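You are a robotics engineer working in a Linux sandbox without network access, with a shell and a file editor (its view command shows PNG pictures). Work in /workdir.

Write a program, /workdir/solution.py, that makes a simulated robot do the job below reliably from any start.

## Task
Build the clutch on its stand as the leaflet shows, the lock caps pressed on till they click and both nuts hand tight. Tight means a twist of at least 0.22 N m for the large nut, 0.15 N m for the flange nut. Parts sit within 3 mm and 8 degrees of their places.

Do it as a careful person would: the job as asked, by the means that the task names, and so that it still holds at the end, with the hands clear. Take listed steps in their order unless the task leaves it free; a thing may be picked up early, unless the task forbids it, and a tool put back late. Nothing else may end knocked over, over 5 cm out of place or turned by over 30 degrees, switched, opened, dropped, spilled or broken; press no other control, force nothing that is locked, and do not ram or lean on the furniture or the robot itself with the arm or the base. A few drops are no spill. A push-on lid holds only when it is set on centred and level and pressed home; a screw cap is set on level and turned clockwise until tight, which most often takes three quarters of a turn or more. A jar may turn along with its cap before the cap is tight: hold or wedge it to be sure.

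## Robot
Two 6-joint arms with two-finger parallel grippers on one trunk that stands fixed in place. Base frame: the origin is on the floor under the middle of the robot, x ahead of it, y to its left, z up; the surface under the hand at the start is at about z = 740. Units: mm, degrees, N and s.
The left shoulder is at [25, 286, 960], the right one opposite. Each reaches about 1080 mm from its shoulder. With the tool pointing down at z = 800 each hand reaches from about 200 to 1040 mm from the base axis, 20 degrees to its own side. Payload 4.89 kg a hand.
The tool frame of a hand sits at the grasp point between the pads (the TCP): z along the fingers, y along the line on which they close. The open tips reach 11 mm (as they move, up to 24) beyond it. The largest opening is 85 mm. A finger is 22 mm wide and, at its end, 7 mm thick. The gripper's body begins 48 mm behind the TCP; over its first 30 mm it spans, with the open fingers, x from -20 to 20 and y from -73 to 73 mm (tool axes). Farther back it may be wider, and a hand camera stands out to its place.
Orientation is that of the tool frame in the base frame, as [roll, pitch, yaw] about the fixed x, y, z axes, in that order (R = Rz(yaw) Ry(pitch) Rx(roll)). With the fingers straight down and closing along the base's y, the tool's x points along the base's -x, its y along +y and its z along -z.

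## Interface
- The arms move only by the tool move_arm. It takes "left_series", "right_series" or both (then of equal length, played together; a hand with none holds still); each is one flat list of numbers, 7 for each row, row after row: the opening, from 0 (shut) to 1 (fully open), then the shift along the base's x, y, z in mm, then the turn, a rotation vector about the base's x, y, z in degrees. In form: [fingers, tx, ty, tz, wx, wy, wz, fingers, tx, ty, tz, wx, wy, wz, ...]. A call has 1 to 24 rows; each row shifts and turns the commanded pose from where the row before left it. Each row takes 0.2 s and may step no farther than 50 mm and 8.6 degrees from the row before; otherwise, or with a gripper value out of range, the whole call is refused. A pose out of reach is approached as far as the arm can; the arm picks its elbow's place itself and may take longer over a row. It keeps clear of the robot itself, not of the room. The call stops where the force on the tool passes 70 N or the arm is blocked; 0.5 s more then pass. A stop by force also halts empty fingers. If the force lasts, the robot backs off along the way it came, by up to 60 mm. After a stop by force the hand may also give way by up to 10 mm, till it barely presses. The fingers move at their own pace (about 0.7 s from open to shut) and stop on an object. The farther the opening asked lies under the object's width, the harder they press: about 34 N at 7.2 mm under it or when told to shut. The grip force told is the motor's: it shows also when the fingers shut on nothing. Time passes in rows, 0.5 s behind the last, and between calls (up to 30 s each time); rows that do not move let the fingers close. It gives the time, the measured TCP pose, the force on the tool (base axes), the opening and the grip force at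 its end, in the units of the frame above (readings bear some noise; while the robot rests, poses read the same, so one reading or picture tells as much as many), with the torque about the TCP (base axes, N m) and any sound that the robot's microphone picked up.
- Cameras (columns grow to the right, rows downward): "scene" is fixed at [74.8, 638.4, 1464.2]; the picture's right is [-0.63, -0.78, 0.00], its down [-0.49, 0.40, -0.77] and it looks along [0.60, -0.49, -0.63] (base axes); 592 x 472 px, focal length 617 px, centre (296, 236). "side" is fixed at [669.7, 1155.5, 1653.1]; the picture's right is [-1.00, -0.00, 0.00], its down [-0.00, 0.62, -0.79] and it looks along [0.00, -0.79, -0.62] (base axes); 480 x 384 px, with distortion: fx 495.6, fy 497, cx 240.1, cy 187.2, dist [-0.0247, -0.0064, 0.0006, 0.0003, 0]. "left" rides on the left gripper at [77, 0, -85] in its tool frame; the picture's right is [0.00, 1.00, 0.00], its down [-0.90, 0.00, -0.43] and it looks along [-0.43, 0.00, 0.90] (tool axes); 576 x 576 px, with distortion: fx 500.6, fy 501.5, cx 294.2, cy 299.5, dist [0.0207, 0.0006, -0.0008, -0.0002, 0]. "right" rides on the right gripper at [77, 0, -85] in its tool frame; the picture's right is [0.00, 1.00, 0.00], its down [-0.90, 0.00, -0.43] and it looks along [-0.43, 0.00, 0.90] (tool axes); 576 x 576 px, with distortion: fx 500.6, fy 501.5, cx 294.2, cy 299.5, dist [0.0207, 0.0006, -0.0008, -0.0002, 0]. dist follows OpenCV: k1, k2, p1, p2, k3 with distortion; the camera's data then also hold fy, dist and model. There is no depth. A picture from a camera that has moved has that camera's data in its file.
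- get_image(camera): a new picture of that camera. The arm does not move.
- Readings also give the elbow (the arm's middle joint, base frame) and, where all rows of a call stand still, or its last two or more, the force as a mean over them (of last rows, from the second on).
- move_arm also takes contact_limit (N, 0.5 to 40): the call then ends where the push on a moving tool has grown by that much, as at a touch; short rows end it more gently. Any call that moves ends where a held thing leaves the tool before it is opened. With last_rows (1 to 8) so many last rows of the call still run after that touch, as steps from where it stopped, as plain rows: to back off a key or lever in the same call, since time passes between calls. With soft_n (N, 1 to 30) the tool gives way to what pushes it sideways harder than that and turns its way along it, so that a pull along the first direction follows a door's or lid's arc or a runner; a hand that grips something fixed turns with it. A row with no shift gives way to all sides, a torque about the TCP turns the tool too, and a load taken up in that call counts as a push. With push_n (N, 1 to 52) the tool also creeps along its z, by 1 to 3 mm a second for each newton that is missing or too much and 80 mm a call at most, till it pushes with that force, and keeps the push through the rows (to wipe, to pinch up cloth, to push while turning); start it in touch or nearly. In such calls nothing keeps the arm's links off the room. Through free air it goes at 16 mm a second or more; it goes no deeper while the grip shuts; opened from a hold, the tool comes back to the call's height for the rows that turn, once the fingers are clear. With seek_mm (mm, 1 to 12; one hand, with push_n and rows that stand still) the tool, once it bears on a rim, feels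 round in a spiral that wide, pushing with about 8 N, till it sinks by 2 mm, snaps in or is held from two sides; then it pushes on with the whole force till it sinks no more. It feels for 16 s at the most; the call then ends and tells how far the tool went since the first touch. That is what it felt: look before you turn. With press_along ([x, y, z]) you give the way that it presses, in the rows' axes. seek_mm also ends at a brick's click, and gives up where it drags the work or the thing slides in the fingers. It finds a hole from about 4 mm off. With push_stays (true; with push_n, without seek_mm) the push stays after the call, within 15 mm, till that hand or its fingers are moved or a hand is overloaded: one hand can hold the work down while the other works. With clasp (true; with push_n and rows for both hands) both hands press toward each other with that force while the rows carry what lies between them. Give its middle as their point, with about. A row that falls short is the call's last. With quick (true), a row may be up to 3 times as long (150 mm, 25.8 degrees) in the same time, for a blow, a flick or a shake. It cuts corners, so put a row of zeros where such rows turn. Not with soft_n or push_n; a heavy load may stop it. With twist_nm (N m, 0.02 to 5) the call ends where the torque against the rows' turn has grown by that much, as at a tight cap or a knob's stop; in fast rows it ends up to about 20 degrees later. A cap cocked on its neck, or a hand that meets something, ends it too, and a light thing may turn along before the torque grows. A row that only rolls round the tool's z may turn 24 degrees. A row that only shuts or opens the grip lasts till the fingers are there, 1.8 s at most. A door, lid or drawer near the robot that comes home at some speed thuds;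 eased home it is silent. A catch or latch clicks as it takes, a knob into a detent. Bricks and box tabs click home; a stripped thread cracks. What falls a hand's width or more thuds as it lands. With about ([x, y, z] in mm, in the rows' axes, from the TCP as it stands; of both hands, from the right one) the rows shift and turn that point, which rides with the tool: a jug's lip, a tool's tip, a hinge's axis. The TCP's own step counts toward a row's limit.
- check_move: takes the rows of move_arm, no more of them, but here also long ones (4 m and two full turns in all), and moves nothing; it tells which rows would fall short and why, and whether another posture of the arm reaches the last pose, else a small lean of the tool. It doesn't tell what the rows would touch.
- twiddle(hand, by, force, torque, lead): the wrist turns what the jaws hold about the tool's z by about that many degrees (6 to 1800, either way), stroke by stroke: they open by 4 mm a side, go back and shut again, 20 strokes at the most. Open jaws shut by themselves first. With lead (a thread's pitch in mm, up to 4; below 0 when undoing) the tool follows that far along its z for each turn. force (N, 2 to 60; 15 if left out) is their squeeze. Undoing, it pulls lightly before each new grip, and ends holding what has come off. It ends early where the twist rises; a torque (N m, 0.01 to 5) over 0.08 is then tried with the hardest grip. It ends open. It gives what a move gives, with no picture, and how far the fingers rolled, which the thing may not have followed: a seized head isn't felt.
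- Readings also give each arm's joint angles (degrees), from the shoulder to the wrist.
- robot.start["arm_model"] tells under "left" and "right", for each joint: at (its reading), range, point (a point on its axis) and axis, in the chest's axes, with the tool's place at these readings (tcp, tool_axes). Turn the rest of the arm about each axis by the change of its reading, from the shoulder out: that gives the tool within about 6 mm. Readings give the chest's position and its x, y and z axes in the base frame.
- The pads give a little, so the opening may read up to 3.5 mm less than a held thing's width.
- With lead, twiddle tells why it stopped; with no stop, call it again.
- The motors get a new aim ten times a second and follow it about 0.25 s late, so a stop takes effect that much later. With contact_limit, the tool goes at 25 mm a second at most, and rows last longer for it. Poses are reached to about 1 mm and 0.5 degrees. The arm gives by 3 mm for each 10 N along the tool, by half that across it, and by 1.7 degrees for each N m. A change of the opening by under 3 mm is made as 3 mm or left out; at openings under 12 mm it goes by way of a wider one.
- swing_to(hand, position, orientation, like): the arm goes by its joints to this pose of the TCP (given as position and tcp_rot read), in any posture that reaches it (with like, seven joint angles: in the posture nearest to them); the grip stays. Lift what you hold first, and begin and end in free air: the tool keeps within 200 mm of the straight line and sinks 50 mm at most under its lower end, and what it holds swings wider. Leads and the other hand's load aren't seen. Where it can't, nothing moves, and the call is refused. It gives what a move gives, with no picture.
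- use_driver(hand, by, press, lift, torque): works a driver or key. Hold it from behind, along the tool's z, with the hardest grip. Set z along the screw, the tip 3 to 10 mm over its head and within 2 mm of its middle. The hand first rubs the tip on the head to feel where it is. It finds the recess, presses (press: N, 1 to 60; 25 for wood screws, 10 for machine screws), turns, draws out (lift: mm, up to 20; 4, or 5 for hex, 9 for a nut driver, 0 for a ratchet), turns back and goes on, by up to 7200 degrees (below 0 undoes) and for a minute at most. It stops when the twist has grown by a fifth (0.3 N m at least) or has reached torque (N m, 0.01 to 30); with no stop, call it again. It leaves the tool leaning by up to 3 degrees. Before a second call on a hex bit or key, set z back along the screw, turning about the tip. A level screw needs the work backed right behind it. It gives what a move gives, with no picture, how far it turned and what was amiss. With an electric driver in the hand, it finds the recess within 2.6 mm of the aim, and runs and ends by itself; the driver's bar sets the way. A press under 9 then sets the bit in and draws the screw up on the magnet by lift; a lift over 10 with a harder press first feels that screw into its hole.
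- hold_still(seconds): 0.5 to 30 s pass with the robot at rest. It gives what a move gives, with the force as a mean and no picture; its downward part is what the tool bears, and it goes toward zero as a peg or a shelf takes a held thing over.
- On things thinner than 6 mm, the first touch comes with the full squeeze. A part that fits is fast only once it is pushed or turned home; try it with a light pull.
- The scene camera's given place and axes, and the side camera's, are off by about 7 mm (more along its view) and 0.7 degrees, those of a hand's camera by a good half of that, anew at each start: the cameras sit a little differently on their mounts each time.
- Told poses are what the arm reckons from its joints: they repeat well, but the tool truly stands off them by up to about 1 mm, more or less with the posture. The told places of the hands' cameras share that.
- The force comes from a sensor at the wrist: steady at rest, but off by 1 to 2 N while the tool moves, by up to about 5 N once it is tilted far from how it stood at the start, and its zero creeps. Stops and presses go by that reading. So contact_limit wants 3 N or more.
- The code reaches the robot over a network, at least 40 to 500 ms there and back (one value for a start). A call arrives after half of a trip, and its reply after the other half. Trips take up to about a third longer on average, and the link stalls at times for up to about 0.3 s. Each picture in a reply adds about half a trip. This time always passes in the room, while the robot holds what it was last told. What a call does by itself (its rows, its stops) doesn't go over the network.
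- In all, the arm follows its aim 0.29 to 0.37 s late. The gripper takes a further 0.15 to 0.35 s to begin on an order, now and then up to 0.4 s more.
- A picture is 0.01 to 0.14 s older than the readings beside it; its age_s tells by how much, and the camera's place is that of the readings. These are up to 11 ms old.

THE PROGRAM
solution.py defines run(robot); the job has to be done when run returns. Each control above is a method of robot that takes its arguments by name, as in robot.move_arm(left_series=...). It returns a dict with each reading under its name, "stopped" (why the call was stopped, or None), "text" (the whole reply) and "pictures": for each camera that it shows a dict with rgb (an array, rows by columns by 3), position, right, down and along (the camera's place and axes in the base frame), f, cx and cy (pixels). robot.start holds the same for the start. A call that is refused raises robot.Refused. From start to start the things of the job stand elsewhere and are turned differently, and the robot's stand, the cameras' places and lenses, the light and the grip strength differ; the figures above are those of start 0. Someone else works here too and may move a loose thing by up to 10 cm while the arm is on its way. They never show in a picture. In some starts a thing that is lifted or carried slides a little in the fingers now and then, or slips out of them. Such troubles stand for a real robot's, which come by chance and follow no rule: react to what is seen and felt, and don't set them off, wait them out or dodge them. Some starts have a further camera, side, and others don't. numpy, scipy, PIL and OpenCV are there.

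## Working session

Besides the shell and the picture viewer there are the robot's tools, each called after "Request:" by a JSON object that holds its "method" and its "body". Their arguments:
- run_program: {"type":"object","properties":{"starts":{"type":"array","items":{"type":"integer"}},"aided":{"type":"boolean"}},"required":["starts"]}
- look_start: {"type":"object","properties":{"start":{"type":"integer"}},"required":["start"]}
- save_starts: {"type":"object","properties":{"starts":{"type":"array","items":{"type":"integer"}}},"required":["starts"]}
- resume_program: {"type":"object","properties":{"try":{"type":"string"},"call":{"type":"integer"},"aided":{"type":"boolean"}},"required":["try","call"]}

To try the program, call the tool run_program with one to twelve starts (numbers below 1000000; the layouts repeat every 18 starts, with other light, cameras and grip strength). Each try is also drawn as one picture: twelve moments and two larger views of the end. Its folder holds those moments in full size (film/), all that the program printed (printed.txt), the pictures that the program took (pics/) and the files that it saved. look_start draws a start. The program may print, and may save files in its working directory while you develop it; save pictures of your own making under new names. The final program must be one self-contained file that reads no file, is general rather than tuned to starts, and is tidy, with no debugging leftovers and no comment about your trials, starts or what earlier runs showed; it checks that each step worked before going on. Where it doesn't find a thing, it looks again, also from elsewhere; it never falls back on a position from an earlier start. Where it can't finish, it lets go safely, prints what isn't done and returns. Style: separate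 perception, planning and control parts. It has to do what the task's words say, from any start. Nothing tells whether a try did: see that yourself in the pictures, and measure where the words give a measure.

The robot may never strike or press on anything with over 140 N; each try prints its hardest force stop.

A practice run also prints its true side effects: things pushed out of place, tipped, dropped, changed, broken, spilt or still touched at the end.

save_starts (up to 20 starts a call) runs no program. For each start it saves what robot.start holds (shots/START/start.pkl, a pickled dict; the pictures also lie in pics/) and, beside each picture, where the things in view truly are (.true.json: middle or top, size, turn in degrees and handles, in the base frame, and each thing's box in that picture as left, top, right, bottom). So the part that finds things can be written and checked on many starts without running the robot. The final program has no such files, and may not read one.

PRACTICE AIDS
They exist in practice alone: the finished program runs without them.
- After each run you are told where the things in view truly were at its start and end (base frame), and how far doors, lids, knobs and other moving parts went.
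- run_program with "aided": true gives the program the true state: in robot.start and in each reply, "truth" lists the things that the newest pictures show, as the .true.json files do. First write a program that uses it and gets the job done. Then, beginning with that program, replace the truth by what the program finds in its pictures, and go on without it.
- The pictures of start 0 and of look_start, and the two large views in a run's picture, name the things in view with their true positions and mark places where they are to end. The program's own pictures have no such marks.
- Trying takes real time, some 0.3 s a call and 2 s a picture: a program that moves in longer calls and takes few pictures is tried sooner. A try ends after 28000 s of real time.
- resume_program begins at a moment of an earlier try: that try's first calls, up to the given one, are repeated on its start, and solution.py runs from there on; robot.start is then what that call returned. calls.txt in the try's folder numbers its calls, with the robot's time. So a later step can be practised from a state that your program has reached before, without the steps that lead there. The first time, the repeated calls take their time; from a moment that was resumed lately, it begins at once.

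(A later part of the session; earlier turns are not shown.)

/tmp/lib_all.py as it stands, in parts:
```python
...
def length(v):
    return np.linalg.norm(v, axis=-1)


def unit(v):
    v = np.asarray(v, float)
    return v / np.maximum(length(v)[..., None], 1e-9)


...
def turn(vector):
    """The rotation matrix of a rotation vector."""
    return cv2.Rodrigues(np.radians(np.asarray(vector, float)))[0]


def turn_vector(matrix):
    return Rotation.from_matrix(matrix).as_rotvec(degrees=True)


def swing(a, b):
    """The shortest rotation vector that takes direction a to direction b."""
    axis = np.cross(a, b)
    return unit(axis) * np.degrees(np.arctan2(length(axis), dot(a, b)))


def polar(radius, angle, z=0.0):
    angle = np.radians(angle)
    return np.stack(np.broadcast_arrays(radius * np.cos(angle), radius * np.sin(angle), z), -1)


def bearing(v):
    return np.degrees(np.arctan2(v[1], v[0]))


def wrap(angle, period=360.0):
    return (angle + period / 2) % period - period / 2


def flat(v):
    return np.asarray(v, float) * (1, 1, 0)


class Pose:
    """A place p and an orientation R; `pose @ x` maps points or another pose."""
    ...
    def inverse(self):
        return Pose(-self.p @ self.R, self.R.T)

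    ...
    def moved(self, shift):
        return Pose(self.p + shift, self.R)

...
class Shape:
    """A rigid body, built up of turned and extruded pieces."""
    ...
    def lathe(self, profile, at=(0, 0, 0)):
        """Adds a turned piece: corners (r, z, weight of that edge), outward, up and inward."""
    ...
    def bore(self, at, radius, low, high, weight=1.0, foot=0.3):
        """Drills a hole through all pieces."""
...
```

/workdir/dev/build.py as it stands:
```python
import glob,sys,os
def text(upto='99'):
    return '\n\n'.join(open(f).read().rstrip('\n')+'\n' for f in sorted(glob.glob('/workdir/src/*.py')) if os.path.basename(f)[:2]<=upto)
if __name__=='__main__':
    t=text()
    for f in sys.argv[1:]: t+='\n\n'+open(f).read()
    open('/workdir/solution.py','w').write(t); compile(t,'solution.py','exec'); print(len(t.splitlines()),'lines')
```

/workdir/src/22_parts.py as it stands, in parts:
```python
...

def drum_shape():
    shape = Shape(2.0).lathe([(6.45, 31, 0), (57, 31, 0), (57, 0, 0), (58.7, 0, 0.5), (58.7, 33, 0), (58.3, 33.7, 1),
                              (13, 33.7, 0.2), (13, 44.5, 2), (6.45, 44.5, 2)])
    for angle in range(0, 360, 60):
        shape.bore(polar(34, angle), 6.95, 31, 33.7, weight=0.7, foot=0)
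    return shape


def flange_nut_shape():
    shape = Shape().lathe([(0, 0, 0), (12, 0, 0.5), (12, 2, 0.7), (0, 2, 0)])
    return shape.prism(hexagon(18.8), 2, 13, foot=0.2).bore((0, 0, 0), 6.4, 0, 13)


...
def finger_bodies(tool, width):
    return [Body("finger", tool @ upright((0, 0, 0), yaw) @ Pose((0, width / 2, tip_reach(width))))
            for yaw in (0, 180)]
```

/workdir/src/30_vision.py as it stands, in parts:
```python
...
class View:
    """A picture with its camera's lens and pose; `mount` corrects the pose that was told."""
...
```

View /workdir/view/a.png

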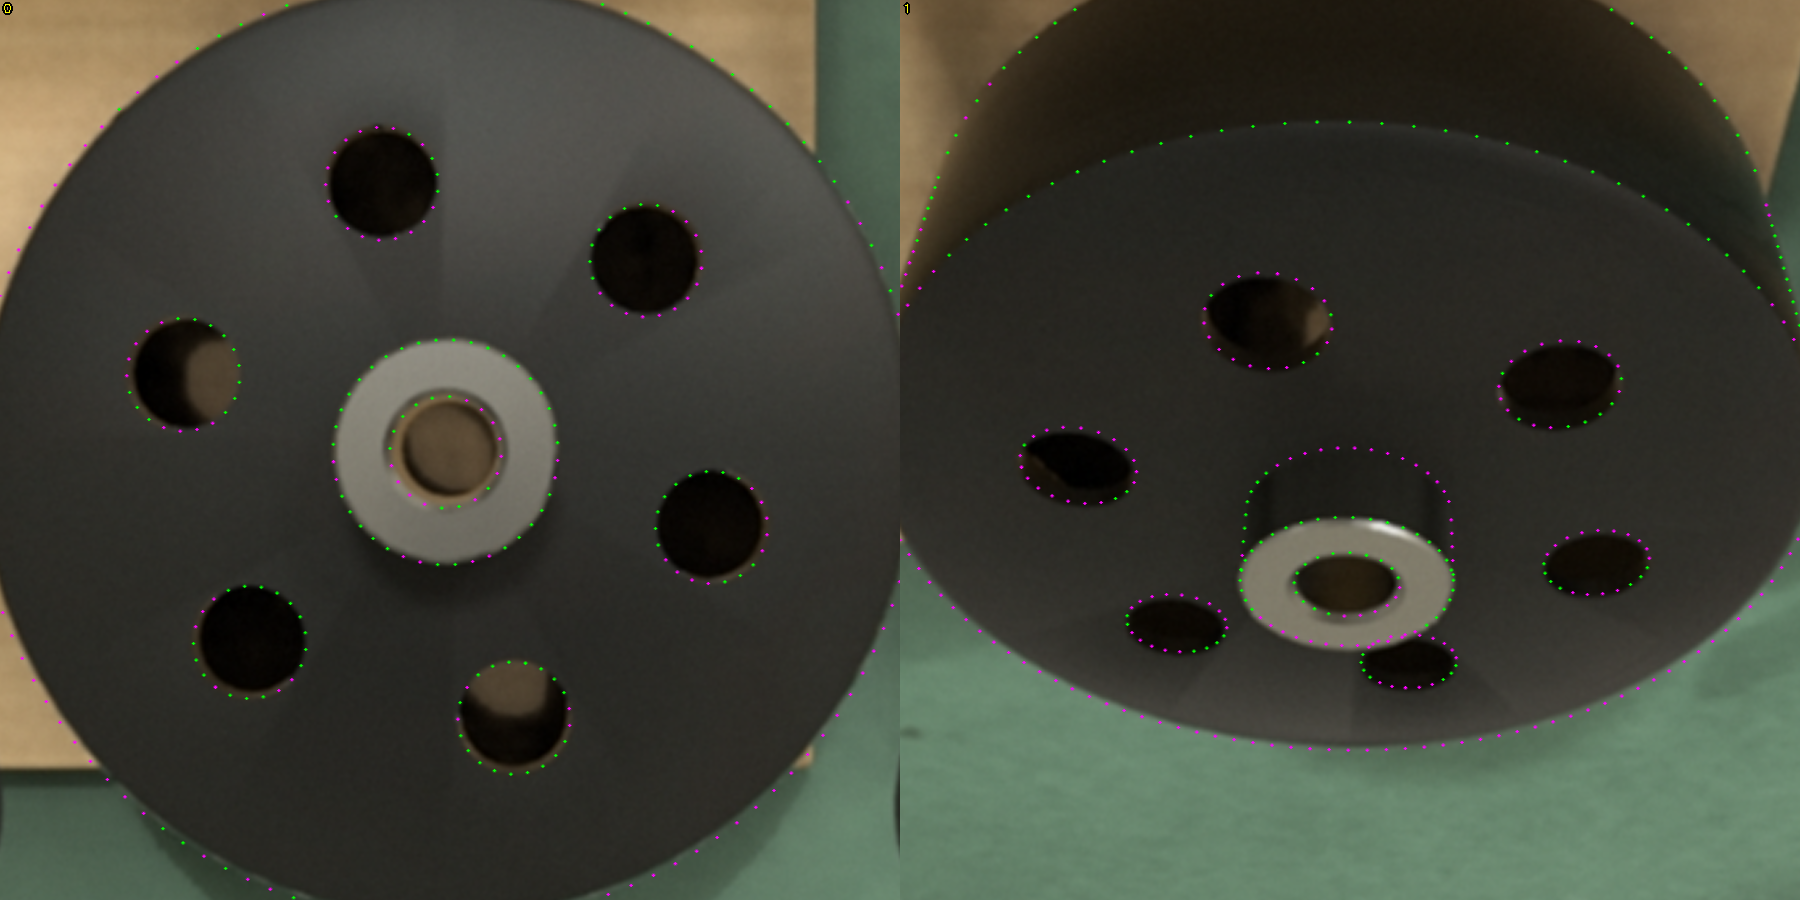

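```bash
cd /workdir && python3 - <<'E'
p='src/22_parts.py';s=open(p).read()
a=s.index('def drum_shape');b=s.index('def flange_nut_shape')
s=s[:a]+'''def drum_shape():
    shape = Shape(2.0).lathe([(6.4, 31, 0), (56, 31, 0), (57, 0, 0), (58.9, 0, 0.5), (58.9, 31, 0), (58.15, 33.1, 1),
                              (13, 34, 0.2), (13, 44.5, 2), (7.1, 44.5, 1), (6.4, 43.7, 1)])
    for angle in range(0, 360, 60):
        shape.bore(polar(34, angle), 6.8, 31, 33.7, weight=0.7, foot=0)
    return shape


'''+s[b:]
open(p,'w').write(s)
E
cat > src/40_reach.py <<'E'
# ======================================================================================
# Planning: what an arm can reach
# ======================================================================================

DOWN = np.diag([-1.0, 1.0, -1.0])


def hand_turn(yaw, lean=(0, 0, 0)):
    """The orientation of a tool that points down, with its camera looking toward yaw, and then leans."""
    return turn(lean) @ turn(Z * yaw) @ DOWN


def yaw_and_lean(tool):
    lean = swing(-Z, tool.axis)
    return bearing(turn(-lean) @ -tool.R[:, 0]), lean


@dataclass
class Posture:
    heading: float      # of the plane in which the arm bends
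    roll: float         # of the last joint
    bend: float         # of the joint before it
    span: float         # from the shoulder to the wrist
    joints: np.ndarray  # elbow, wrist, and the two corners from there to the hand


class Reach:
    """The kinematics of one arm in closed form."""

    def __init__(self, model, chest):
        points, tcp = chest @ model["point"], chest @ model["tcp"]
        axes = np.array(model["axis"]) @ chest.R.T
        in_plane = points - np.outer((points - points[0]) @ axes[1], axes[1])
        self.shoulder = points[0]
        self.offset = (points[6] - points[0]) @ axes[1]
        self.upper, self.fore = length(in_plane[3] - in_plane[0]), length(in_plane[4] - in_plane[3])
        self.hand = abs((points[5] - tcp) @ axes[6])
        self.wrist = abs((points[6] - points[5]) @ axes[5])

    def posture(self, tool):
        corner = tool.p - self.hand * tool.axis
        out = flat(corner - self.shoulder)
        heading = bearing(out) - np.degrees(np.arcsin(np.clip(self.offset / length(out), -1, 1)))
        across = polar(1, heading + 90)
        link = unit(np.cross(tool.axis, across))
        wrist = corner - self.wrist * link - self.offset * across
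        span = length(wrist - self.shoulder)
        rise = np.arccos(np.clip((self.upper ** 2 + span ** 2 - self.fore ** 2) / (2 * self.upper * span), -1, 1))
        elbow = self.shoulder + turn(-across * np.degrees(rise)) @ unit(wrist - self.shoulder) * self.upper
        roll = np.degrees(np.arctan2(-link @ tool.R[:, 1], -link @ tool.R[:, 0]))
        bend = np.degrees(np.arccos(np.clip(across @ tool.axis, -1, 1)))
        return Posture(heading, roll, bend, span, np.array([elbow, wrist, corner - self.wrist * link, corner]))

    def allows(self, tool):
        posture = self.posture(tool)
        return (160 < posture.span < self.upper + self.fore - 8 and abs(posture.roll) < 168
                and 20 < posture.bend < 160)

    def unwound(self, tool):
        """Yaw and lean of the tool, with the yaw counted the way the last joint can turn to it."""
        yaw, lean = yaw_and_lean(tool)
        posture = self.posture(tool)
        near = posture.heading + posture.roll
        return near + wrap(yaw - near), lean
E
cat > src/50_control.py <<'E'
# ======================================================================================
# Control
# ======================================================================================

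FULL_OPENING = 85.0
ROW_SECONDS, ROWS_IN_A_CALL = 0.2, 24


class Arm:
    """One arm with its hand and camera. `aim` is the commanded pose of the tool, `tool` the measured one."""

    def __init__(self, robot, side):
        start = robot.start
        self.robot, self.side = robot, side
        self.reach = Reach(start["arm_model"][side], Pose(start["chest position"], np.array(start["chest axes"]).T))
        self.bias = np.zeros(3)     # of the position readings against the camera's told place
        self.mount = Pose()         # from the camera's told pose to its true one
        self._take(start)
        self.aim, self.opening = self.tool, FULL_OPENING
        self.rig = self.tool.inverse() @ told_pose(start["pictures"][side])

    def _take(self, reply):
        self.reply = reply
        position, angles, force, torque, width = (reply[f"{self.side}_{name}"] for name in
                                                  ("position", "tcp_rot", "wrist_force", "torque", "grip_width"))
        self.tool = Pose(position - self.bias, Rotation.from_euler("xyz", angles, degrees=True).as_matrix())
        self.force, self.torque, self.width = np.array(force, float), np.array(torque, float), float(width)

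    @property
    def camera(self):
        """The camera's pose in the tool frame."""
        return self.rig @ self.mount

    def look(self):
        picture = self.robot.get_image(camera=self.side)["pictures"][self.side]
        told = told_pose(picture)
        return View(picture, told, self.mount, finger_bodies(told @ self.rig.inverse(), self.width))

    def learn_rig(self, tools, views):
        """Brings the readings and the camera's told poses to agree, from pairs of them at several yaws."""
        rows = np.vstack([np.hstack([tool.R, np.eye(3)]) for tool in tools] + [0.2 * np.eye(6)[3:]])
        gaps = np.concatenate([view.told.p - tool.p for tool, view in zip(tools, views)] + [np.zeros(3)])
        solved = np.linalg.lstsq(rows, gaps, rcond=None)[0]
        turns = Rotation.from_matrix([tool.R.T @ view.told.R for tool, view in zip(tools, views)])
        self.rig = Pose(solved[:3], turns.mean().as_matrix())
        self.bias = self.bias - solved[3:]
        self.aim, self.tool = self.aim.moved(solved[3:]), self.tool.moved(solved[3:])

    def _steps(self, start, goal, speed):
        """Poses a row apart from start to goal."""
        (yaw, lean), (end_yaw, end_lean) = self.reach.unwound(start), self.reach.unwound(goal)
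        way = goal.p - start.p
        count = int(max(length(way) / (speed * ROW_SECONDS), (abs(end_yaw - yaw) + length(end_lean - lean)) / 8.3)) + 1
        return [Pose(start.p + share * way, hand_turn(yaw + share * (end_yaw - yaw), lean + share * (end_lean - lean)))
                for share in np.arange(1, count + 1) / count]

    def move(self, *goals, speed=240, opening=None, rest=0, **options):
        """Goes through the goals and stays for `rest` rows. Tells whether the arm got there unhindered."""
        if opening is not None:
            self.opening = float(np.clip(opening, 0, FULL_OPENING))
        rows = []
        for goal in goals:
            for step in self._steps(self.aim, goal, speed):
                shift, spin = np.round(step.p - self.aim.p, 1), np.round(turn_vector(step.R @ self.aim.R.T), 2)
                self.aim = Pose(self.aim.p + shift, turn(spin) @ self.aim.R)
                rows.append([*shift, *spin])
        rows += [[0] * 6] * rest
        for first in range(0, len(rows), ROWS_IN_A_CALL):
            series = [float(x) for row in rows[first:first + ROWS_IN_A_CALL] for x in (self.opening / FULL_OPENING, *row)]
            self._take(self.robot.move_arm(**{f"{self.side}_series": series}, **options))
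            if self.reply["stopped"]:
                break
        unhindered = not self.reply["stopped"] and length(self.tool.p - self.aim.p) < 3 + 0.4 * length(self.force)
        if not unhindered or "push_n" in options or "soft_n" in options:
            self.aim = self.tool
        return unhindered

    def shift(self, way, **options):
        return self.move(self.aim.moved(way), **options)

    def grip(self, opening):
        self.move(opening=opening, rest=2)
E
cat >> src/30_vision.py <<'E'


def told_pose(picture):
    axes = np.stack([picture["right"], picture["down"], picture["along"]], 1)
    return Pose(picture["position"], Rotation.from_matrix(axes).as_matrix())
E
cat > dev/x1.py <<'E'
np.set_printoptions(precision=2,suppress=True,linewidth=200)
def run(robot):
    a=Arm(robot,'left');rng=np.random.default_rng(0)
    def rep(n):
        P=a.reach.posture(a.aim)
        print(n,a.tool.p-a.aim.p,turn_vector(a.tool.R@a.aim.R.T),'q',a.reply['left_joint angles'][0],a.reply['left_joint angles'][5:],round(P.heading,1),round(P.bend,1),round(P.roll,1),a.reply['clock'])
    for yaw,lean in ((0,(0,0,0)),(130,(0,0,0)),(-170,(0,0,0)),(-90,(30,0,0)),(40,(0,0,0))):
        a.move(Pose((650,100,950),hand_turn(yaw,lean)));rep('big');a.move(rest=2);rep('  rest')
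    for k in range(5):
        d=rng.normal(size=3)*.3;d[2]=0;a.shift(d);rep('tiny %s'%d)
    for k in range(8):
        d=rng.normal(size=3)*.4;d[2]=-4;a.shift(d);rep('tiny+z %s'%d)
    for k in range(3):
        d=rng.normal(size=3)*.4;d[2]=-20;a.shift(d,contact_limit=5);rep('guard %s'%d)
    a.shift(Z*80);rep('up')
    print(a.reply['text'])
    print(robot.check_move(left_series=[1,500,0,0,0,0,0]))
    print(robot.check_move(left_series=[1,-300,150,-150,0,0,100]))
E
python3 dev/build.py dev/x1.py
```

```text
813 lines
```

Request:
{"method": "run_program", "body": {"starts": [0], "aided": true}}

```text
start 0: the program ran to its end; ended at 49 s after 30 calls; force stops 0; side effects: none; picture: runs/012_start0/film.png
truly, at the start (base frame, mm): clutch stand middle [687.0, -1.0, 787.0], turned -152.0 degrees; drive plate middle [782.0, 248.0, 777.0], turned -90.0 degrees; clutch drum middle [807.0, 406.0, 771.0], turned -166.0 degrees; retaining ring middle [641.0, 469.0, 753.0], turned 105.0 degrees; brass spacer middle [653.0, 130.0, 747.0], turned 169.0 degrees; thick washer middle [600.0, 280.0, 761.0], turned -90.0 degrees; clutch shoe middle [865.0, -162.0, 760.0], turned 56.0 degrees; rubber damper middle [581.0, -130.0, 746.0], turned 93.0 degrees; clutch spring middle [580.0, -351.0, 753.0], turned 173.0 degrees; clutch shoe middle [610.0, -263.0, 762.0], turned -126.0 degrees; rubber damper middle [717.0, -233.0, 755.0], turned -18.0 degrees; clutch spring middle [869.0, -277.0, 747.0], turned 29.0 degrees; clutch shoe middle [801.0, -409.0, 762.0], turned 53.0 degrees; rubber damper middle [711.0, -435.0, 746.0], turned 107.0 degrees; clutch spring middle [655.0, -131.0, 744.0], turned -164.0 degrees; large nut middle [686.0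, 354.0, 754.0], turned -57.0 degrees
truly, at the end (base frame, mm): clutch stand middle [687.0, -1.0, 787.0], turned -152.0 degrees; drive plate middle [782.0, 248.0, 777.0], turned -90.0 degrees; clutch drum middle [807.0, 406.0, 771.0], turned -166.0 degrees; retaining ring middle [641.0, 469.0, 753.0], turned 105.0 degrees; brass spacer middle [653.0, 130.0, 747.0], turned 169.0 degrees; thick washer middle [600.0, 280.0, 761.0], turned -90.0 degrees; clutch shoe middle [865.0, -162.0, 760.0], turned 56.0 degrees; rubber damper middle [581.0, -130.0, 746.0], turned 93.0 degrees; clutch spring middle [580.0, -351.0, 753.0], turned 173.0 degrees; clutch shoe middle [610.0, -263.0, 762.0], turned -126.0 degrees; rubber damper middle [717.0, -233.0, 755.0], turned -18.0 degrees; clutch spring middle [869.0, -277.0, 747.0], turned 29.0 degrees; clutch shoe middle [801.0, -409.0, 762.0], turned 53.0 degrees; rubber damper middle [711.0, -435.0, 746.0], turned 107.0 degrees; clutch spring middle [655.0, -131.0, 744.0], turned -164.0 degrees; large nut middle [686.0, 354.0, 754.0], turned -57.0 degrees
754.0], 'size': [39.0, 45.0, 10.0], 'yaw': -57.0, 'tilt': 0, 'foot_top_z': [749.0, 759.0]}], 'pictures': {}}
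{'stopped': None, 'text': 'every row is in reach', 'every row is in reach': '', 'truth': [{'name': 'clutch stand', 'centre': [687.0, -1.0, 787.0], 'size': [150.0, 150.0, 94.0], 'yaw': -152.0, 'tilt': 0, 'foot_top_z': [740.0, 833.0]}, {'name': 'drive plate', 'centre': [782.0, 248.0, 777.0], 'size': [108.0, 108.0, 28.0], 'yaw': -90.0, 'tilt': 0, 'foot_top_z': [763.0, 791.0]}, {'name': 'clutch drum', 'centre': [807.0, 406.0, 771.0], 'size': [118.0, 118.0, 45.0], 'yaw': -166.0, 'tilt': 0, 'foot_top_z': [749.0, 794.0]}, {'name': 'retaining ring', 'centre': [641.0, 469.0, 753.0], 'size': [105.0, 105.0, 10.0], 'yaw': 105.0, 'tilt': 9, 'foot_top_z': [738.0, 767.0]}, {'name': 'brass spacer', 'centre': [653.0, 130.0, 747.0], 'size': [20.0, 20.0, 14.0], 'yaw': 169.0, 'tilt': 0, 'foot_top_z': [740.0, 754.0]}, {'name': 'thick washer', 'centre': [600.0, 280.0, 761.0], 'size': [26.0, 26.0, 3.0], 'yaw': -90.0, 'tilt': 0, 'foot_top_z': [760.0, 763.0]}, {'name': 'clutch shoe', 'centre': [865.0, -162.0, 760.0], 'size': [39.0, 85.0, 27.0], 'yaw': 56.0, 'tilt': 13, 'foot_top_z': [737.0, 784.0]}, {'name': 'rubber damper', 'centre': [581.0, -130.0, 746.0], 'size': [12.0, 12.0, 12.0], 'yaw': 93.0, 'tilt': 0, 'foot_top_z': [740.0, 752.0]}, {'name': 'clutch spring', 'centre': [580.0, -351.0, 753.0], 'size': [46.0, 9.0, 9.0], 'yaw': 173.0, 'tilt': 0, 'foot_top_z': [749.0, 758.0]}, {'name': 'clutch shoe', 'centre': [610.0, -263.0, 762.0], 'size': [39.0, 85.0, 27.0], 'yaw': -126.0, 'tilt': 0, 'foot_top_z': [749.0, 776.0]}, {'name': 'rubber damper', 'centre': [717.0, -233.0, 755.0], 'size': [12.0, 12.0, 12.0], 'yaw': -18.0, 'tilt': 0, 'foot_top_z': [749.0, 761.0]}, {'name': 'clutch spring', 'centre': [869.0, -277.0, 747.0], 'size': [46.0, 9.0, 9.0], 'yaw': 29.0, 'tilt': 12, 'foot_top_z': [738.0, 756.0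]}, {'name': 'clutch shoe', 'centre': [801.0, -409.0, 762.0], 'size': [39.0, 85.0, 27.0], 'yaw': 53.0, 'tilt': 0, 'foot_top_z': [749.0, 776.0]}, {'name': 'rubber damper', 'centre': [711.0, -435.0, 746.0], 'size': [12.0, 12.0, 12.0], 'yaw': 107.0, 'tilt': 0, 'foot_top_z': [740.0, 752.0]}, {'name': 'clutch spring', 'centre': [655.0, -131.0, 744.0], 'size': [46.0, 9.0, 9.0], 'yaw': -164.0, 'tilt': 60, 'foot_top_z': [738.0, 751.0]}, {'name': 'large nut', 'centre': [686.0, 354.0, 754.0], 'size': [39.0, 45.0, 10.0], 'yaw': -57.0, 'tilt': 0, 'foot_top_z': [749.0, 759.0]}], 'pictures': {}}
```

```bash
cd /workdir && cut -c1-330 runs/012_start0/printed.txt; wc -l src/*
```

```text
big [ 0.  -0.2 -0.2] [ 0.1  0.2 -0. ] q 17.0 [90.0, 17.0] -17.0 90.0 17.0 1.6
  rest [-0.2 -0.2 -0.3] [-0.1 -0.1  0.1] q 17.0 [90.0, 17.0] -17.0 90.0 17.0 2.8
big [-0.2 -0.2 -0.5] [-0.13  0.15  0.  ] q 16.9 [89.9, 147.0] -17.0 90.0 146.9 6.8
  rest [-0.2 -0.2 -0.5] [-0.13  0.15  0.  ] q 16.9 [89.9, 146.9] -17.0 90.0 146.9 8.0
big [0.1 0.1 0. ] [ 0.08  0.12 -0.  ] q 17.0 [90.0, -153.0] -17.0 90.0 -153.1 17.0
  rest [0.1 0.1 0.1] [0.08 0.12 0.2 ] q 17.0 [90.0, -152.9] -17.0 90.0 -153.1 18.2
big [ 0.  -0.4 -0.2] [-0.19 -0.17  0.1 ] q 26.3 [116.5, -60.2] -26.3 63.4 -60.3 21.8
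  rest [ 0.  -0.3  0. ] [-0.2  -0.09  0.05] q 26.3 [116.5, -60.3] -26.3 63.4 -60.3 23.0
big [ 0.3 -0.4  0.4] [0.  0.  0.1] q 17.0 [90.0, 57.1] -16.9 90.0 56.9 27.8
  rest [ 0.4 -0.3  0.4] [-0.06  0.08  0.  ] q 17.0 [89.9, 57.0] -16.9 90.0 56.9 29.1
tiny [ 0.04 -0.04  0.  ] [ 0.4 -0.3  0.4] [-0.06  0.08  0.  ] q 17.0 [89.9, 57.0] -16.9 90.0 56.9 30.1
tiny [ 0.03 -0.16  0.  ] [ 0.4 -0.1  0.4] [-0.06  0.08  0.  ] q 17.0 [89.9, 57.0] -17.0 90.0 57.0 31.1
tiny [0.39 0.28 0.  ] [ 0.  -0.4  0.4] [-0.06  0.08  0.  ] q 17.0 [89.9, 57.0] -16.9 90.0 56.9 32.1
tiny [-0.38 -0.19  0.  ] [ 0.4 -0.2  0.4] [-0.06  0.08  0.  ] q 17.0 [89.9, 57.0] -17.0 90.0 57.0 33.1
tiny [-0.7  -0.07  0.  ] [-0.4  0.   0.5] [0. 0. 0.] q 17.0 [89.9, 57.0] -17.0 90.0 57.0 34.1
tiny+z [-0.29 -0.22 -4.  ] [-0.2 -0.1  0.3] [-0.06  0.08  0.  ] q 17.0 [89.9, 57.0] -17.0 90.0 57.0 35.1
tiny+z [ 0.16  0.42 -4.  ] [-0.3 -0.5  0.2] [-0.06  0.08  0.  ] q 17.0 [89.9, 57.0] -17.0 90.0 57.0 36.1
tiny+z [ 0.55 -0.27 -4.  ] [0.6 0.1 0.2] [-0.06  0.08  0.  ] q 17.0 [89.9, 57.0] -17.0 90.0 57.0 37.1
tiny+z [ 0.36  0.04 -4.  ] [0.1 0.  0.1] [-0.06  0.08  0.  ] q 17.0 [89.9, 57.0] -17.0 90.0 57.0 38.1
tiny+z [-0.37 -0.18 -4.  ] [-0.1 -0.6  0. ] [0. 0. 0.] q 17.0 [90.0, 57.1] -17.0 90.0 57.0 39.1
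tiny+z [-0.4  -0.08 -4.  ] [ 0.3 -0.6  0.1] [-0.06  0.08  0.  ] q 17.0 [89.9, 57.1] -17.0 90.0 57.0 40.1
tiny+z [ 0.22  0.09 -4.  ] [ 0.2 -0.6  0.3] [-0.06  0.08  0.  ] q 17.0 [89.9, 57.1] -17.0 90.0 57.0 41.1
tiny+z [-0.26 -0.05 -4.  ] [-0.2  0.1  0. ] [-0.06  0.08  0.  ] q 17.0 [89.9, 57.0] -17.0 90.0 57.0 42.1
guard [  0.6  -0.5 -20. ] [-0.  -0.1  0.3] [-0.06  0.08  0.  ] q 17.0 [89.9, 57.1] -17.0 90.0 57.0 43.7
guard [  0.54   0.31 -20.  ] [-0.4  0.5 -0.2] [-0.06  0.08  0.  ] q 17.0 [89.9, 57.0] -17.0 90.0 57.0 45.3
guard [ -0.13   0.58 -20.  ] [-0.1 -0.7 -0.1] [0. 0. 0.] q 17.0 [89.9, 57.0] -17.0 90.0 57.0 46.9
up [-0.1 -0.3 -0.1] [-0.07 -0.06  0.  ] q 17.0 [89.9, 57.0] -17.0 90.0 57.0 48.1
clock: 48.1
left_position: [650.1, 99.5, 937.9]
left_tcp_rot: [-179.9, 0.0, -140.0]
left_wrist_force: [0.0, -0.1, 0.9]
left_torque: [0.03, 0.0, 0.0]
left_grip_width: 85.0
left_finger_force: 0.1
left_joint angles: [17.0, 27.8, 0.0, 85.7, 113.5, 89.9, 57.0]
left_elbow: [246.9, 355.1, 1336.0]
right_position: [664.8, -305.8, 1098.9]
right_tcp_rot: [-180.0, 0.0, 180.0]
right_wrist_force: [-0.4, -0.1, 0.3]
right_torque: [0.03, -0.07, 0.01]
right_grip_width: 85.0
right_finger_force: 0.1
right_joint angles: [-1.9, 14.9, 0.0, 79.4, 94.4, 90.0, -1.9]
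right_elbow: [170.1, -417.0, 1370.9]
left joints allow a turn about the tool's z of: [230.0, -110.0]
chest position: [0.2, -0.0, 960.0]
chest axes: [[1.0, 0.0, -0.0001], [0.0, 1.0, 0.0], [0.0001, 0.0, 1.0]]
{'stopped': None, 'text': 'left hand would fall short: row 1 (row 1: joint 3 at its end (1 is at the shoulder); short by 251.0 mm and 0.0 degrees; no clear posture reaches the last pose from here)', 'left hand would fall short': 'row 1 (row 1: joint 3 at its end (1 is at the shoulder); short by 251.0 mm and 0.0 degrees; no clear
{'stopped': None, 'text': 'every row is in reach', 'every row is in reach': '', 'truth': [{'name': 'clutch stand', 'centre': [687.0, -1.0, 787.0], 'size': [150.0, 150.0, 94.0], 'yaw': -152.0, 'tilt': 0, 'foot_top_z': [740.0, 833.0]}, {'name': 'drive plate', 'centre': [782.0, 248.0, 777.0], 'size': [108.0, 108.0, 28.0], 'yaw': -9
   13 src/00_head.py
   92 src/10_geometry.py
  213 src/20_shapes.py
  113 src/22_parts.py
  204 src/30_vision.py
   64 src/40_reach.py
   82 src/50_control.py
  781 total
```

```bash
cd /workdir && cat > dev/x1.py <<'E'
import pickle
def run(robot):
    a=Arm(robot,'left');rng=np.random.default_rng(0);L=[]
    def rep(n,d): L.append((n,np.array(d,float),a.tool.p-a.aim.p,turn_vector(a.tool.R@a.aim.R.T),a.tool.p))
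    a.move(Pose((660,286,900),hand_turn(0)),rest=2);rep('big',[0,0,0])
    for ax in (Y,X):
        for s in (1,-1):
            for k in range(10): a.shift(ax*.3*s);rep('ramp',ax*.3*s)
    for k in range(8): a.shift(-Z*3);rep('z',-Z*3)
    for ax in (Y,X):
        for s in (3,3,3,-3,-3,-3,10,10,-10,-10,1,1,-1,-1): a.shift(ax*s);rep('step',ax*s)
    for k in range(14):
        d=np.round(rng.normal(size=3)*.5,1)*(k>3);g=a.aim.moved(d);a.move(g.moved((3,3,3)),g,rest=1);rep('via',d)
    pickle.dump(L,open('L.pkl','wb'))
E
python3 dev/build.py dev/x1.py
```

```text
809 lines
```

Request:
{"method": "run_program", "body": {"starts": [0], "aided": true}}

```text
start 0: the program ran to its end; ended at 98 s after 91 calls; force stops 0; side effects: none; picture: runs/013_start0/film.png
truly, at the start (base frame, mm): clutch stand middle [687.0, -1.0, 787.0], turned -152.0 degrees; drive plate middle [782.0, 248.0, 777.0], turned -90.0 degrees; clutch drum middle [807.0, 406.0, 771.0], turned -166.0 degrees; retaining ring middle [641.0, 469.0, 753.0], turned 105.0 degrees; brass spacer middle [653.0, 130.0, 747.0], turned 169.0 degrees; thick washer middle [600.0, 280.0, 761.0], turned -90.0 degrees; clutch shoe middle [865.0, -162.0, 760.0], turned 56.0 degrees; rubber damper middle [581.0, -130.0, 746.0], turned 93.0 degrees; clutch spring middle [580.0, -351.0, 753.0], turned 173.0 degrees; clutch shoe middle [610.0, -263.0, 762.0], turned -126.0 degrees; rubber damper middle [717.0, -233.0, 755.0], turned -18.0 degrees; clutch spring middle [869.0, -277.0, 747.0], turned 29.0 degrees; clutch shoe middle [801.0, -409.0, 762.0], turned 53.0 degrees; rubber damper middle [711.0, -435.0, 746.0], turned 107.0 degrees; clutch spring middle [655.0, -131.0, 744.0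], turned -164.0 degrees; large nut middle [686.0, 354.0, 754.0], turned -57.0 degrees
truly, at the end (base frame, mm): clutch stand middle [687.0, -1.0, 787.0], turned -152.0 degrees; drive plate middle [782.0, 248.0, 777.0], turned -90.0 degrees; clutch drum middle [807.0, 406.0, 771.0], turned -166.0 degrees; retaining ring middle [641.0, 469.0, 753.0], turned 105.0 degrees; brass spacer middle [653.0, 130.0, 747.0], turned 169.0 degrees; thick washer middle [600.0, 280.0, 761.0], turned -90.0 degrees; clutch shoe middle [865.0, -162.0, 760.0], turned 56.0 degrees; rubber damper middle [581.0, -130.0, 746.0], turned 93.0 degrees; clutch spring middle [580.0, -351.0, 753.0], turned 173.0 degrees; clutch shoe middle [610.0, -263.0, 762.0], turned -126.0 degrees; rubber damper middle [717.0, -233.0, 755.0], turned -18.0 degrees; clutch spring middle [869.0, -277.0, 747.0], turned 29.0 degrees; clutch shoe middle [801.0, -409.0, 762.0], turned 53.0 degrees; rubber damper middle [711.0, -435.0, 746.0], turned 107.0 degrees; clutch spring middle [655.0, -131.0, 744.0], turned -164.0 degrees; large nut middle [686.0, 354.0, 754.0], turned -57.0 degrees
```

```bash
cd /workdir && python3 -c "
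import pickle,glob,numpy as np
L=pickle.load(open(sorted(glob.glob('runs/*/L.pkl'))[-1],'rb'));p=L[0][4]
f=lambda v:' '.join('%.1f'%x for x in v)
for n,d,e,r,q in L: print(n,f(d),'| moved',f(q-p),'| err',f(e),'|',f(r));p=q
"
```

```text
big 0.0 0.0 0.0 | moved 0.0 0.0 0.0 | err -0.3 0.3 -0.4 | -0.1 -0.0 0.1
ramp 0.0 0.3 0.0 | moved 0.0 -0.1 0.1 | err -0.3 -0.1 -0.3 | -0.0 -0.1 0.1
ramp 0.0 0.3 0.0 | moved 0.0 0.0 0.0 | err -0.3 -0.4 -0.3 | -0.0 -0.1 0.1
ramp 0.0 0.3 0.0 | moved 0.6 0.7 -0.1 | err 0.3 -0.0 -0.4 | -0.1 -0.1 0.1
ramp 0.0 0.3 0.0 | moved 0.0 -0.1 0.1 | err 0.3 -0.4 -0.3 | -0.0 -0.1 0.1
ramp 0.0 0.3 0.0 | moved 0.0 0.0 0.0 | err 0.3 -0.7 -0.3 | -0.0 -0.1 0.1
ramp 0.0 0.3 0.0 | moved -0.9 0.9 0.0 | err -0.6 -0.1 -0.3 | -0.1 -0.1 0.1
ramp 0.0 0.3 0.0 | moved 0.9 0.9 -0.1 | err 0.3 0.5 -0.4 | -0.1 -0.1 0.1
ramp 0.0 0.3 0.0 | moved 0.0 0.0 0.0 | err 0.3 0.2 -0.4 | -0.0 -0.1 0.1
ramp 0.0 0.3 0.0 | moved 0.0 0.0 0.0 | err 0.3 -0.1 -0.4 | -0.0 -0.1 0.1
ramp 0.0 0.3 0.0 | moved 0.0 0.0 0.0 | err 0.3 -0.4 -0.4 | -0.1 -0.1 0.1
ramp -0.0 -0.3 -0.0 | moved 0.0 0.0 0.0 | err 0.3 -0.1 -0.4 | -0.0 -0.1 0.1
ramp -0.0 -0.3 -0.0 | moved 0.0 0.0 0.0 | err 0.3 0.2 -0.4 | -0.0 -0.1 0.1
ramp -0.0 -0.3 -0.0 | moved 0.0 0.0 0.0 | err 0.3 0.5 -0.4 | -0.0 -0.1 0.1
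ramp -0.0 -0.3 -0.0 | moved 0.0 0.0 0.0 | err 0.3 0.8 -0.4 | -0.1 -0.1 0.1
ramp -0.0 -0.3 -0.0 | moved -0.9 -1.0 0.0 | err -0.6 0.1 -0.4 | -0.0 -0.1 0.1
ramp -0.0 -0.3 -0.0 | moved 0.9 -0.6 0.0 | err 0.3 -0.2 -0.4 | -0.0 0.0 0.1
ramp -0.0 -0.3 -0.0 | moved 0.0 0.0 0.1 | err 0.3 0.1 -0.3 | -0.1 -0.1 0.1
ramp -0.0 -0.3 -0.0 | moved 0.0 0.1 0.0 | err 0.3 0.5 -0.3 | -0.0 -0.1 0.1
ramp -0.0 -0.3 -0.0 | moved -0.6 -1.1 0.1 | err -0.3 -0.3 -0.2 | -0.0 -0.1 0.1
ramp -0.0 -0.3 -0.0 | moved 0.0 0.1 0.0 | err -0.3 0.1 -0.2 | -0.0 -0.1 0.1
ramp 0.3 0.0 0.0 | moved 0.6 -0.6 -0.2 | err 0.0 -0.5 -0.4 | -0.0 0.0 0.1
ramp 0.3 0.0 0.0 | moved 0.0 0.0 0.1 | err -0.3 -0.5 -0.3 | -0.0 -0.1 0.1
ramp 0.3 0.0 0.0 | moved 0.7 0.7 0.2 | err 0.1 0.2 -0.1 | -0.1 -0.1 0.1
ramp 0.3 0.0 0.0 | moved 0.1 0.0 0.0 | err -0.1 0.2 -0.1 | -0.0 -0.1 0.1
ramp 0.3 0.0 0.0 | moved 0.7 -0.7 -0.1 | err 0.3 -0.5 -0.2 | -0.0 -0.1 0.1
ramp 0.3 0.0 0.0 | moved 0.0 0.1 0.1 | err 0.0 -0.4 -0.1 | -0.0 -0.1 0.1
ramp 0.3 0.0 0.0 | moved 0.0 0.0 0.0 | err -0.3 -0.4 -0.1 | -0.0 -0.1 0.1
ramp 0.3 0.0 0.0 | moved 0.0 0.0 0.0 | err -0.6 -0.4 -0.1 | -0.0 -0.1 0.1
ramp 0.3 0.0 0.0 | moved 0.7 1.0 0.0 | err -0.2 0.6 -0.1 | -0.1 -0.1 0.1
ramp 0.3 0.0 0.0 | moved 0.6 -0.9 -0.2 | err 0.1 -0.3 -0.3 | -0.0 -0.1 0.1
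ramp -0.3 -0.0 -0.0 | moved -0.1 0.0 0.0 | err 0.3 -0.3 -0.3 | -0.1 -0.1 0.1
ramp -0.3 -0.0 -0.0 | moved -0.6 0.9 0.0 | err 0.0 0.6 -0.3 | -0.1 -0.1 0.1
ramp -0.3 -0.0 -0.0 | moved 0.0 -0.1 0.0 | err 0.3 0.5 -0.3 | -0.0 -0.1 0.1
ramp -0.3 -0.0 -0.0 | moved -0.6 -0.9 0.0 | err 0.0 -0.4 -0.3 | -0.0 -0.1 0.1
ramp -0.3 -0.0 -0.0 | moved 0.0 0.1 0.0 | err 0.3 -0.3 -0.3 | -0.0 -0.1 0.1
ramp -0.3 -0.0 -0.0 | moved 0.0 0.0 0.0 | err 0.6 -0.3 -0.3 | -0.0 -0.1 0.1
ramp -0.3 -0.0 -0.0 | moved -0.9 0.8 0.1 | err 0.0 0.5 -0.2 | -0.1 -0.1 0.1
ramp -0.3 -0.0 -0.0 | moved 0.0 -0.1 -0.1 | err 0.3 0.4 -0.3 | -0.0 -0.1 0.1
ramp -0.3 -0.0 -0.0 | moved -0.9 -0.9 0.1 | err -0.3 -0.5 -0.2 | -0.0 -0.1 0.1
ramp -0.3 -0.0 -0.0 | moved 0.0 0.0 -0.1 | err 0.0 -0.5 -0.3 | -0.1 -0.1 0.1
z -0.0 -0.0 -3.0 | moved 0.0 0.2 -2.3 | err 0.0 -0.3 0.4 | -0.1 -0.0 0.1
z -0.0 -0.0 -3.0 | moved 0.4 -0.2 -3.0 | err 0.4 -0.5 0.4 | -0.1 -0.1 0.1
z -0.0 -0.0 -3.0 | moved 0.0 -0.2 -3.0 | err 0.4 -0.7 0.4 | -0.0 -0.1 0.1
z -0.0 -0.0 -3.0 | moved -0.1 0.3 -3.2 | err 0.3 -0.4 0.2 | -0.0 -0.1 0.1
z -0.0 -0.0 -3.0 | moved -0.9 0.6 -3.2 | err -0.6 0.2 0.0 | -0.1 -0.0 0.1
z -0.0 -0.0 -3.0 | moved 0.8 -0.6 -3.1 | err 0.2 -0.4 -0.1 | -0.0 0.0 0.1
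z -0.0 -0.0 -3.0 | moved -0.5 0.2 -2.6 | err -0.3 -0.2 0.3 | -0.0 -0.1 0.0
z -0.0 -0.0 -3.0 | moved 0.2 0.3 -3.2 | err -0.1 0.1 0.1 | -0.0 0.0 0.1
step 0.0 3.0 0.0 | moved -0.5 2.7 0.2 | err -0.6 -0.2 0.3 | -0.1 -0.1 0.1
step 0.0 3.0 0.0 | moved 0.6 3.5 -0.4 | err 0.0 0.3 -0.1 | -0.1 -0.0 0.1
step 0.0 3.0 0.0 | moved -0.3 2.7 0.1 | err -0.3 0.0 0.0 | -0.1 -0.1 0.1
step -0.0 -3.0 -0.0 | moved 0.1 -2.7 0.2 | err -0.2 0.3 0.2 | -0.0 -0.1 0.0
step -0.0 -3.0 -0.0 | moved -0.1 -3.6 -0.1 | err -0.3 -0.3 0.1 | -0.0 0.0 0.1
step -0.0 -3.0 -0.0 | moved 0.6 -3.0 0.0 | err 0.3 -0.3 0.1 | -0.0 -0.1 0.1
step 0.0 10.0 0.0 | moved -0.5 9.8 0.2 | err -0.2 -0.5 0.3 | -0.1 -0.1 0.1
step 0.0 10.0 0.0 | moved 0.3 10.5 -0.3 | err 0.1 0.0 0.0 | -0.1 -0.1 0.0
step -0.0 -10.0 -0.0 | moved 0.0 -10.2 0.0 | err 0.1 -0.2 0.0 | -0.0 0.0 0.1
step -0.0 -10.0 -0.0 | moved -0.2 -10.3 -0.3 | err -0.1 -0.5 -0.3 | -0.0 0.0 0.1
step 0.0 1.0 0.0 | moved -0.3 1.5 0.3 | err -0.4 0.0 0.0 | -0.1 -0.1 0.1
step 0.0 1.0 0.0 | moved 0.7 0.8 0.0 | err 0.3 -0.2 0.0 | -0.1 -0.1 0.1
step -0.0 -1.0 -0.0 | moved -0.5 -0.8 -0.1 | err -0.2 0.0 -0.1 | -0.0 -0.1 0.1
step -0.0 -1.0 -0.0 | moved 0.1 -1.6 0.2 | err -0.1 -0.6 0.1 | -0.0 -0.1 0.1
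step 3.0 0.0 0.0 | moved 2.9 0.3 -0.2 | err -0.2 -0.3 -0.1 | -0.0 -0.1 0.1
step 3.0 0.0 0.0 | moved 3.2 0.5 0.2 | err 0.0 0.2 0.1 | -0.0 0.0 0.1
step 3.0 0.0 0.0 | moved 3.0 -0.4 -0.1 | err 0.0 -0.2 0.0 | -0.0 0.0 0.0
step -3.0 -0.0 -0.0 | moved -2.7 -0.2 -0.1 | err 0.3 -0.4 -0.1 | -0.0 -0.1 0.1
step -3.0 -0.0 -0.0 | moved -3.6 0.3 0.1 | err -0.3 -0.1 0.0 | -0.0 -0.1 0.0
step -3.0 -0.0 -0.0 | moved -2.7 -0.4 0.0 | err 0.0 -0.5 0.0 | -0.0 -0.1 0.1
step 10.0 0.0 0.0 | moved 9.3 0.4 0.2 | err -0.7 -0.1 0.2 | -0.0 0.0 0.1
step 10.0 0.0 0.0 | moved 10.8 -0.3 -0.2 | err 0.1 -0.4 0.0 | -0.0 0.0 0.1
step -10.0 -0.0 -0.0 | moved -10.3 0.6 0.0 | err -0.2 0.2 0.0 | -0.0 -0.1 0.0
step -10.0 -0.0 -0.0 | moved -9.6 -0.2 -0.2 | err 0.2 0.0 -0.2 | -0.0 -0.1 0.0
step 1.0 0.0 0.0 | moved 0.1 0.0 0.0 | err -0.7 0.0 -0.2 | -0.0 -0.1 0.1
step 1.0 0.0 0.0 | moved 1.4 0.2 0.0 | err -0.3 0.2 -0.2 | -0.1 -0.1 0.1
step -1.0 -0.0 -0.0 | moved 0.0 -0.1 0.0 | err 0.7 0.1 -0.2 | -0.0 -0.1 0.1
step -1.0 -0.0 -0.0 | moved -1.6 -0.3 0.0 | err 0.1 -0.2 -0.2 | -0.1 -0.1 0.1
via 0.0 -0.0 0.0 | moved -0.1 -0.2 -0.2 | err 0.0 -0.4 -0.4 | -0.0 -0.1 0.1
via 0.0 -0.0 0.0 | moved -0.1 -0.1 -0.2 | err -0.1 -0.5 -0.6 | -0.0 -0.1 0.1
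via 0.0 0.0 -0.0 | moved 0.0 -0.1 0.8 | err -0.1 -0.6 0.2 | -0.0 -0.1 0.1
via -0.0 -0.0 0.0 | moved 0.3 0.3 -0.7 | err 0.2 -0.3 -0.5 | -0.0 -0.1 0.1
via -1.2 -0.1 -0.6 | moved -1.5 0.3 -0.4 | err -0.1 0.1 -0.3 | -0.0 -0.1 0.1
via -0.4 -0.3 -0.2 | moved -0.2 -0.3 -0.3 | err 0.1 0.1 -0.4 | -0.0 -0.1 0.1
via 0.2 0.5 -0.1 | moved -0.1 -0.1 0.0 | err -0.2 -0.5 -0.3 | -0.0 -0.1 0.1
via 0.7 -0.3 0.2 | moved 0.5 0.0 0.1 | err -0.4 -0.2 -0.4 | -0.0 -0.1 0.1
via 0.5 0.0 -0.4 | moved 0.6 0.0 0.5 | err -0.3 -0.2 0.5 | -0.0 -0.1 0.1
via -0.5 -0.2 0.1 | moved -0.1 -0.1 -0.4 | err 0.1 -0.1 0.0 | -0.0 -0.1 0.1
via -0.5 -0.1 -0.1 | moved 0.0 -0.1 -0.1 | err 0.6 -0.1 0.0 | -0.0 -0.1 0.1
via 0.3 0.1 0.2 | moved -0.1 -0.2 0.1 | err 0.2 -0.4 -0.1 | -0.0 -0.1 0.1
via -0.3 -0.1 0.4 | moved -0.3 0.2 1.0 | err 0.2 -0.1 0.5 | -0.0 -0.1 0.1
via 0.7 -0.6 0.8 | moved 0.3 -0.1 0.8 | err -0.2 0.4 0.5 | -0.0 -0.1 0.1
```

```bash
cd /workdir && python3 -c "
import pickle,glob,numpy as np,cv2
L=pickle.load(open(sorted(glob.glob('runs/*/L.pkl'))[-1],'rb'))
P=np.array([l[4] for l in L]);A=P-np.array([l[2] for l in L])
keep=np.r_[True,np.linalg.norm(np.diff(P,axis=0),axis=1)>.3];Q=P[keep]-P[0]
k=np.arange(-2.5,2.5,.005);kx,ky=np.meshgrid(k,k[k>=0])
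S=abs(sum(np.exp(2j*np.pi*(kx*q[0]+ky*q[1])) for q in Q))/len(Q);S[np.hypot(kx,ky)<.5]=0
for i in range(5):
    j=np.unravel_index(S.argmax(),S.shape);print(round(kx[j],3),round(ky[j],3),S[j].round(2),np.hypot(kx[j],ky[j]).round(3),np.degrees(np.arctan2(ky[j],kx[j])).round(1));S[np.hypot(kx-kx[j],ky-ky[j])<.3]=0
im=np.full((900,900,3),255,np.uint8)
f=lambda p:(int((p[0]-P[0,0]+4)*110),int((p[1]-P[0,1]+3)*110))
for p,a in zip(P,A): cv2.line(im,f(p),f(a),(200,200,200));cv2.circle(im,f(p),5,(0,0,255),-1);cv2.circle(im,f(a),3,(255,0,0),-1)
cv2.imwrite('view/a.png',im)
print(np.c_[A,P][-14:].round(2))
"; head -c 1500 runs/013_start0/calls.txt
```

```text
-0.01 0.595 0.44 0.595 91.0
0.655 0.785 0.44 1.022 50.2
-0.16 1.27 0.42 1.28 97.2
0.655 0.34 0.39 0.738 27.4
0.29 0.585 0.37 0.653 63.6
[[660.  286.  876.  660.  285.6 875.6]
 [660.  286.  876.  659.9 285.5 875.4]
 [660.  286.  876.  659.9 285.4 876.2]
 [660.  286.  876.  660.2 285.7 875.5]
 [658.8 285.9 875.4 658.7 286.  875.1]
 [658.4 285.6 875.2 658.5 285.7 874.8]
 [658.6 286.1 875.1 658.4 285.6 874.8]
 [659.3 285.8 875.3 658.9 285.6 874.9]
 [659.8 285.8 874.9 659.5 285.6 875.4]
 [659.3 285.6 875.  659.4 285.5 875. ]
 [658.8 285.5 874.9 659.4 285.4 874.9]
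 [659.1 285.6 875.1 659.3 285.2 875. ]
 [658.8 285.5 875.5 659.  285.4 876. ]
 [659.5 284.9 876.3 659.3 285.3 876.8]]
1 2.4 s move_arm
2 3.4 s move_arm
3 4.5 s move_arm
4 5.5 s move_arm
5 6.5 s move_arm
6 7.5 s move_arm
7 8.5 s move_arm
8 9.5 s move_arm
9 10.5 s move_arm
10 11.5 s move_arm
11 12.5 s move_arm
12 13.5 s move_arm
13 14.5 s move_arm
14 15.5 s move_arm
15 16.5 s move_arm
16 17.6 s move_arm
17 18.6 s move_arm
18 19.6 s move_arm
19 20.6 s move_arm
20 21.6 s move_arm
21 22.6 s move_arm
22 23.6 s move_arm
23 24.6 s move_arm
24 25.6 s move_arm
25 26.6 s move_arm
26 27.6 s move_arm
27 28.6 s move_arm
28 29.6 s move_arm
29 30.6 s move_arm
30 31.6 s move_arm
31 32.6 s move_arm
32 33.6 s move_arm
33 34.6 s move_arm
34 35.6 s move_arm
35 36.6 s move_arm
36 37.6 s move_arm
37 38.5 s move_arm
38 39.5 s move_arm
39 40.5 s move_arm
40 41.6 s move_arm
41 42.6 s move_arm
42 43.6 s move_arm
43 44.5 s move_arm
44 45.6 s move_arm
45 46.6 s move_arm
46 47.5 s move_arm
47 48.5 s move_arm
48 49.5 s move_arm
49 50.5 s move_arm
50 51.5 s move_arm
51 52.5 s move_arm
52 53.5 s move_arm
53 54.5 s move_arm
54 55.5 s move_arm
55 56.5 s move_arm
56 57.5 s move_arm
57 58.5 s move_arm
58 59.6 s move_arm
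59 60.5 s move_arm
60 61.6 s move_arm
61 62.6 s move_arm
62 63.6 s move_arm
63 64.5 s move_arm
64 65.6 s move_arm
65 66.6 s move_arm
66 67.6 s move_arm
67 68.6 s move_arm
68 69.6 s move_arm
69 70.6 s move_arm
70 71.6 s move_arm
71 72.6 s move_arm
72 73.6 s move_arm
73 74.6 s move_arm
74 75.6 s move_arm
75 76.6 s move_arm
76 77.6 s move_arm
77 78.6 s move_arm
78 80.0 s move_arm
79 81.4 s move_arm
80 82.8 s move_a
```

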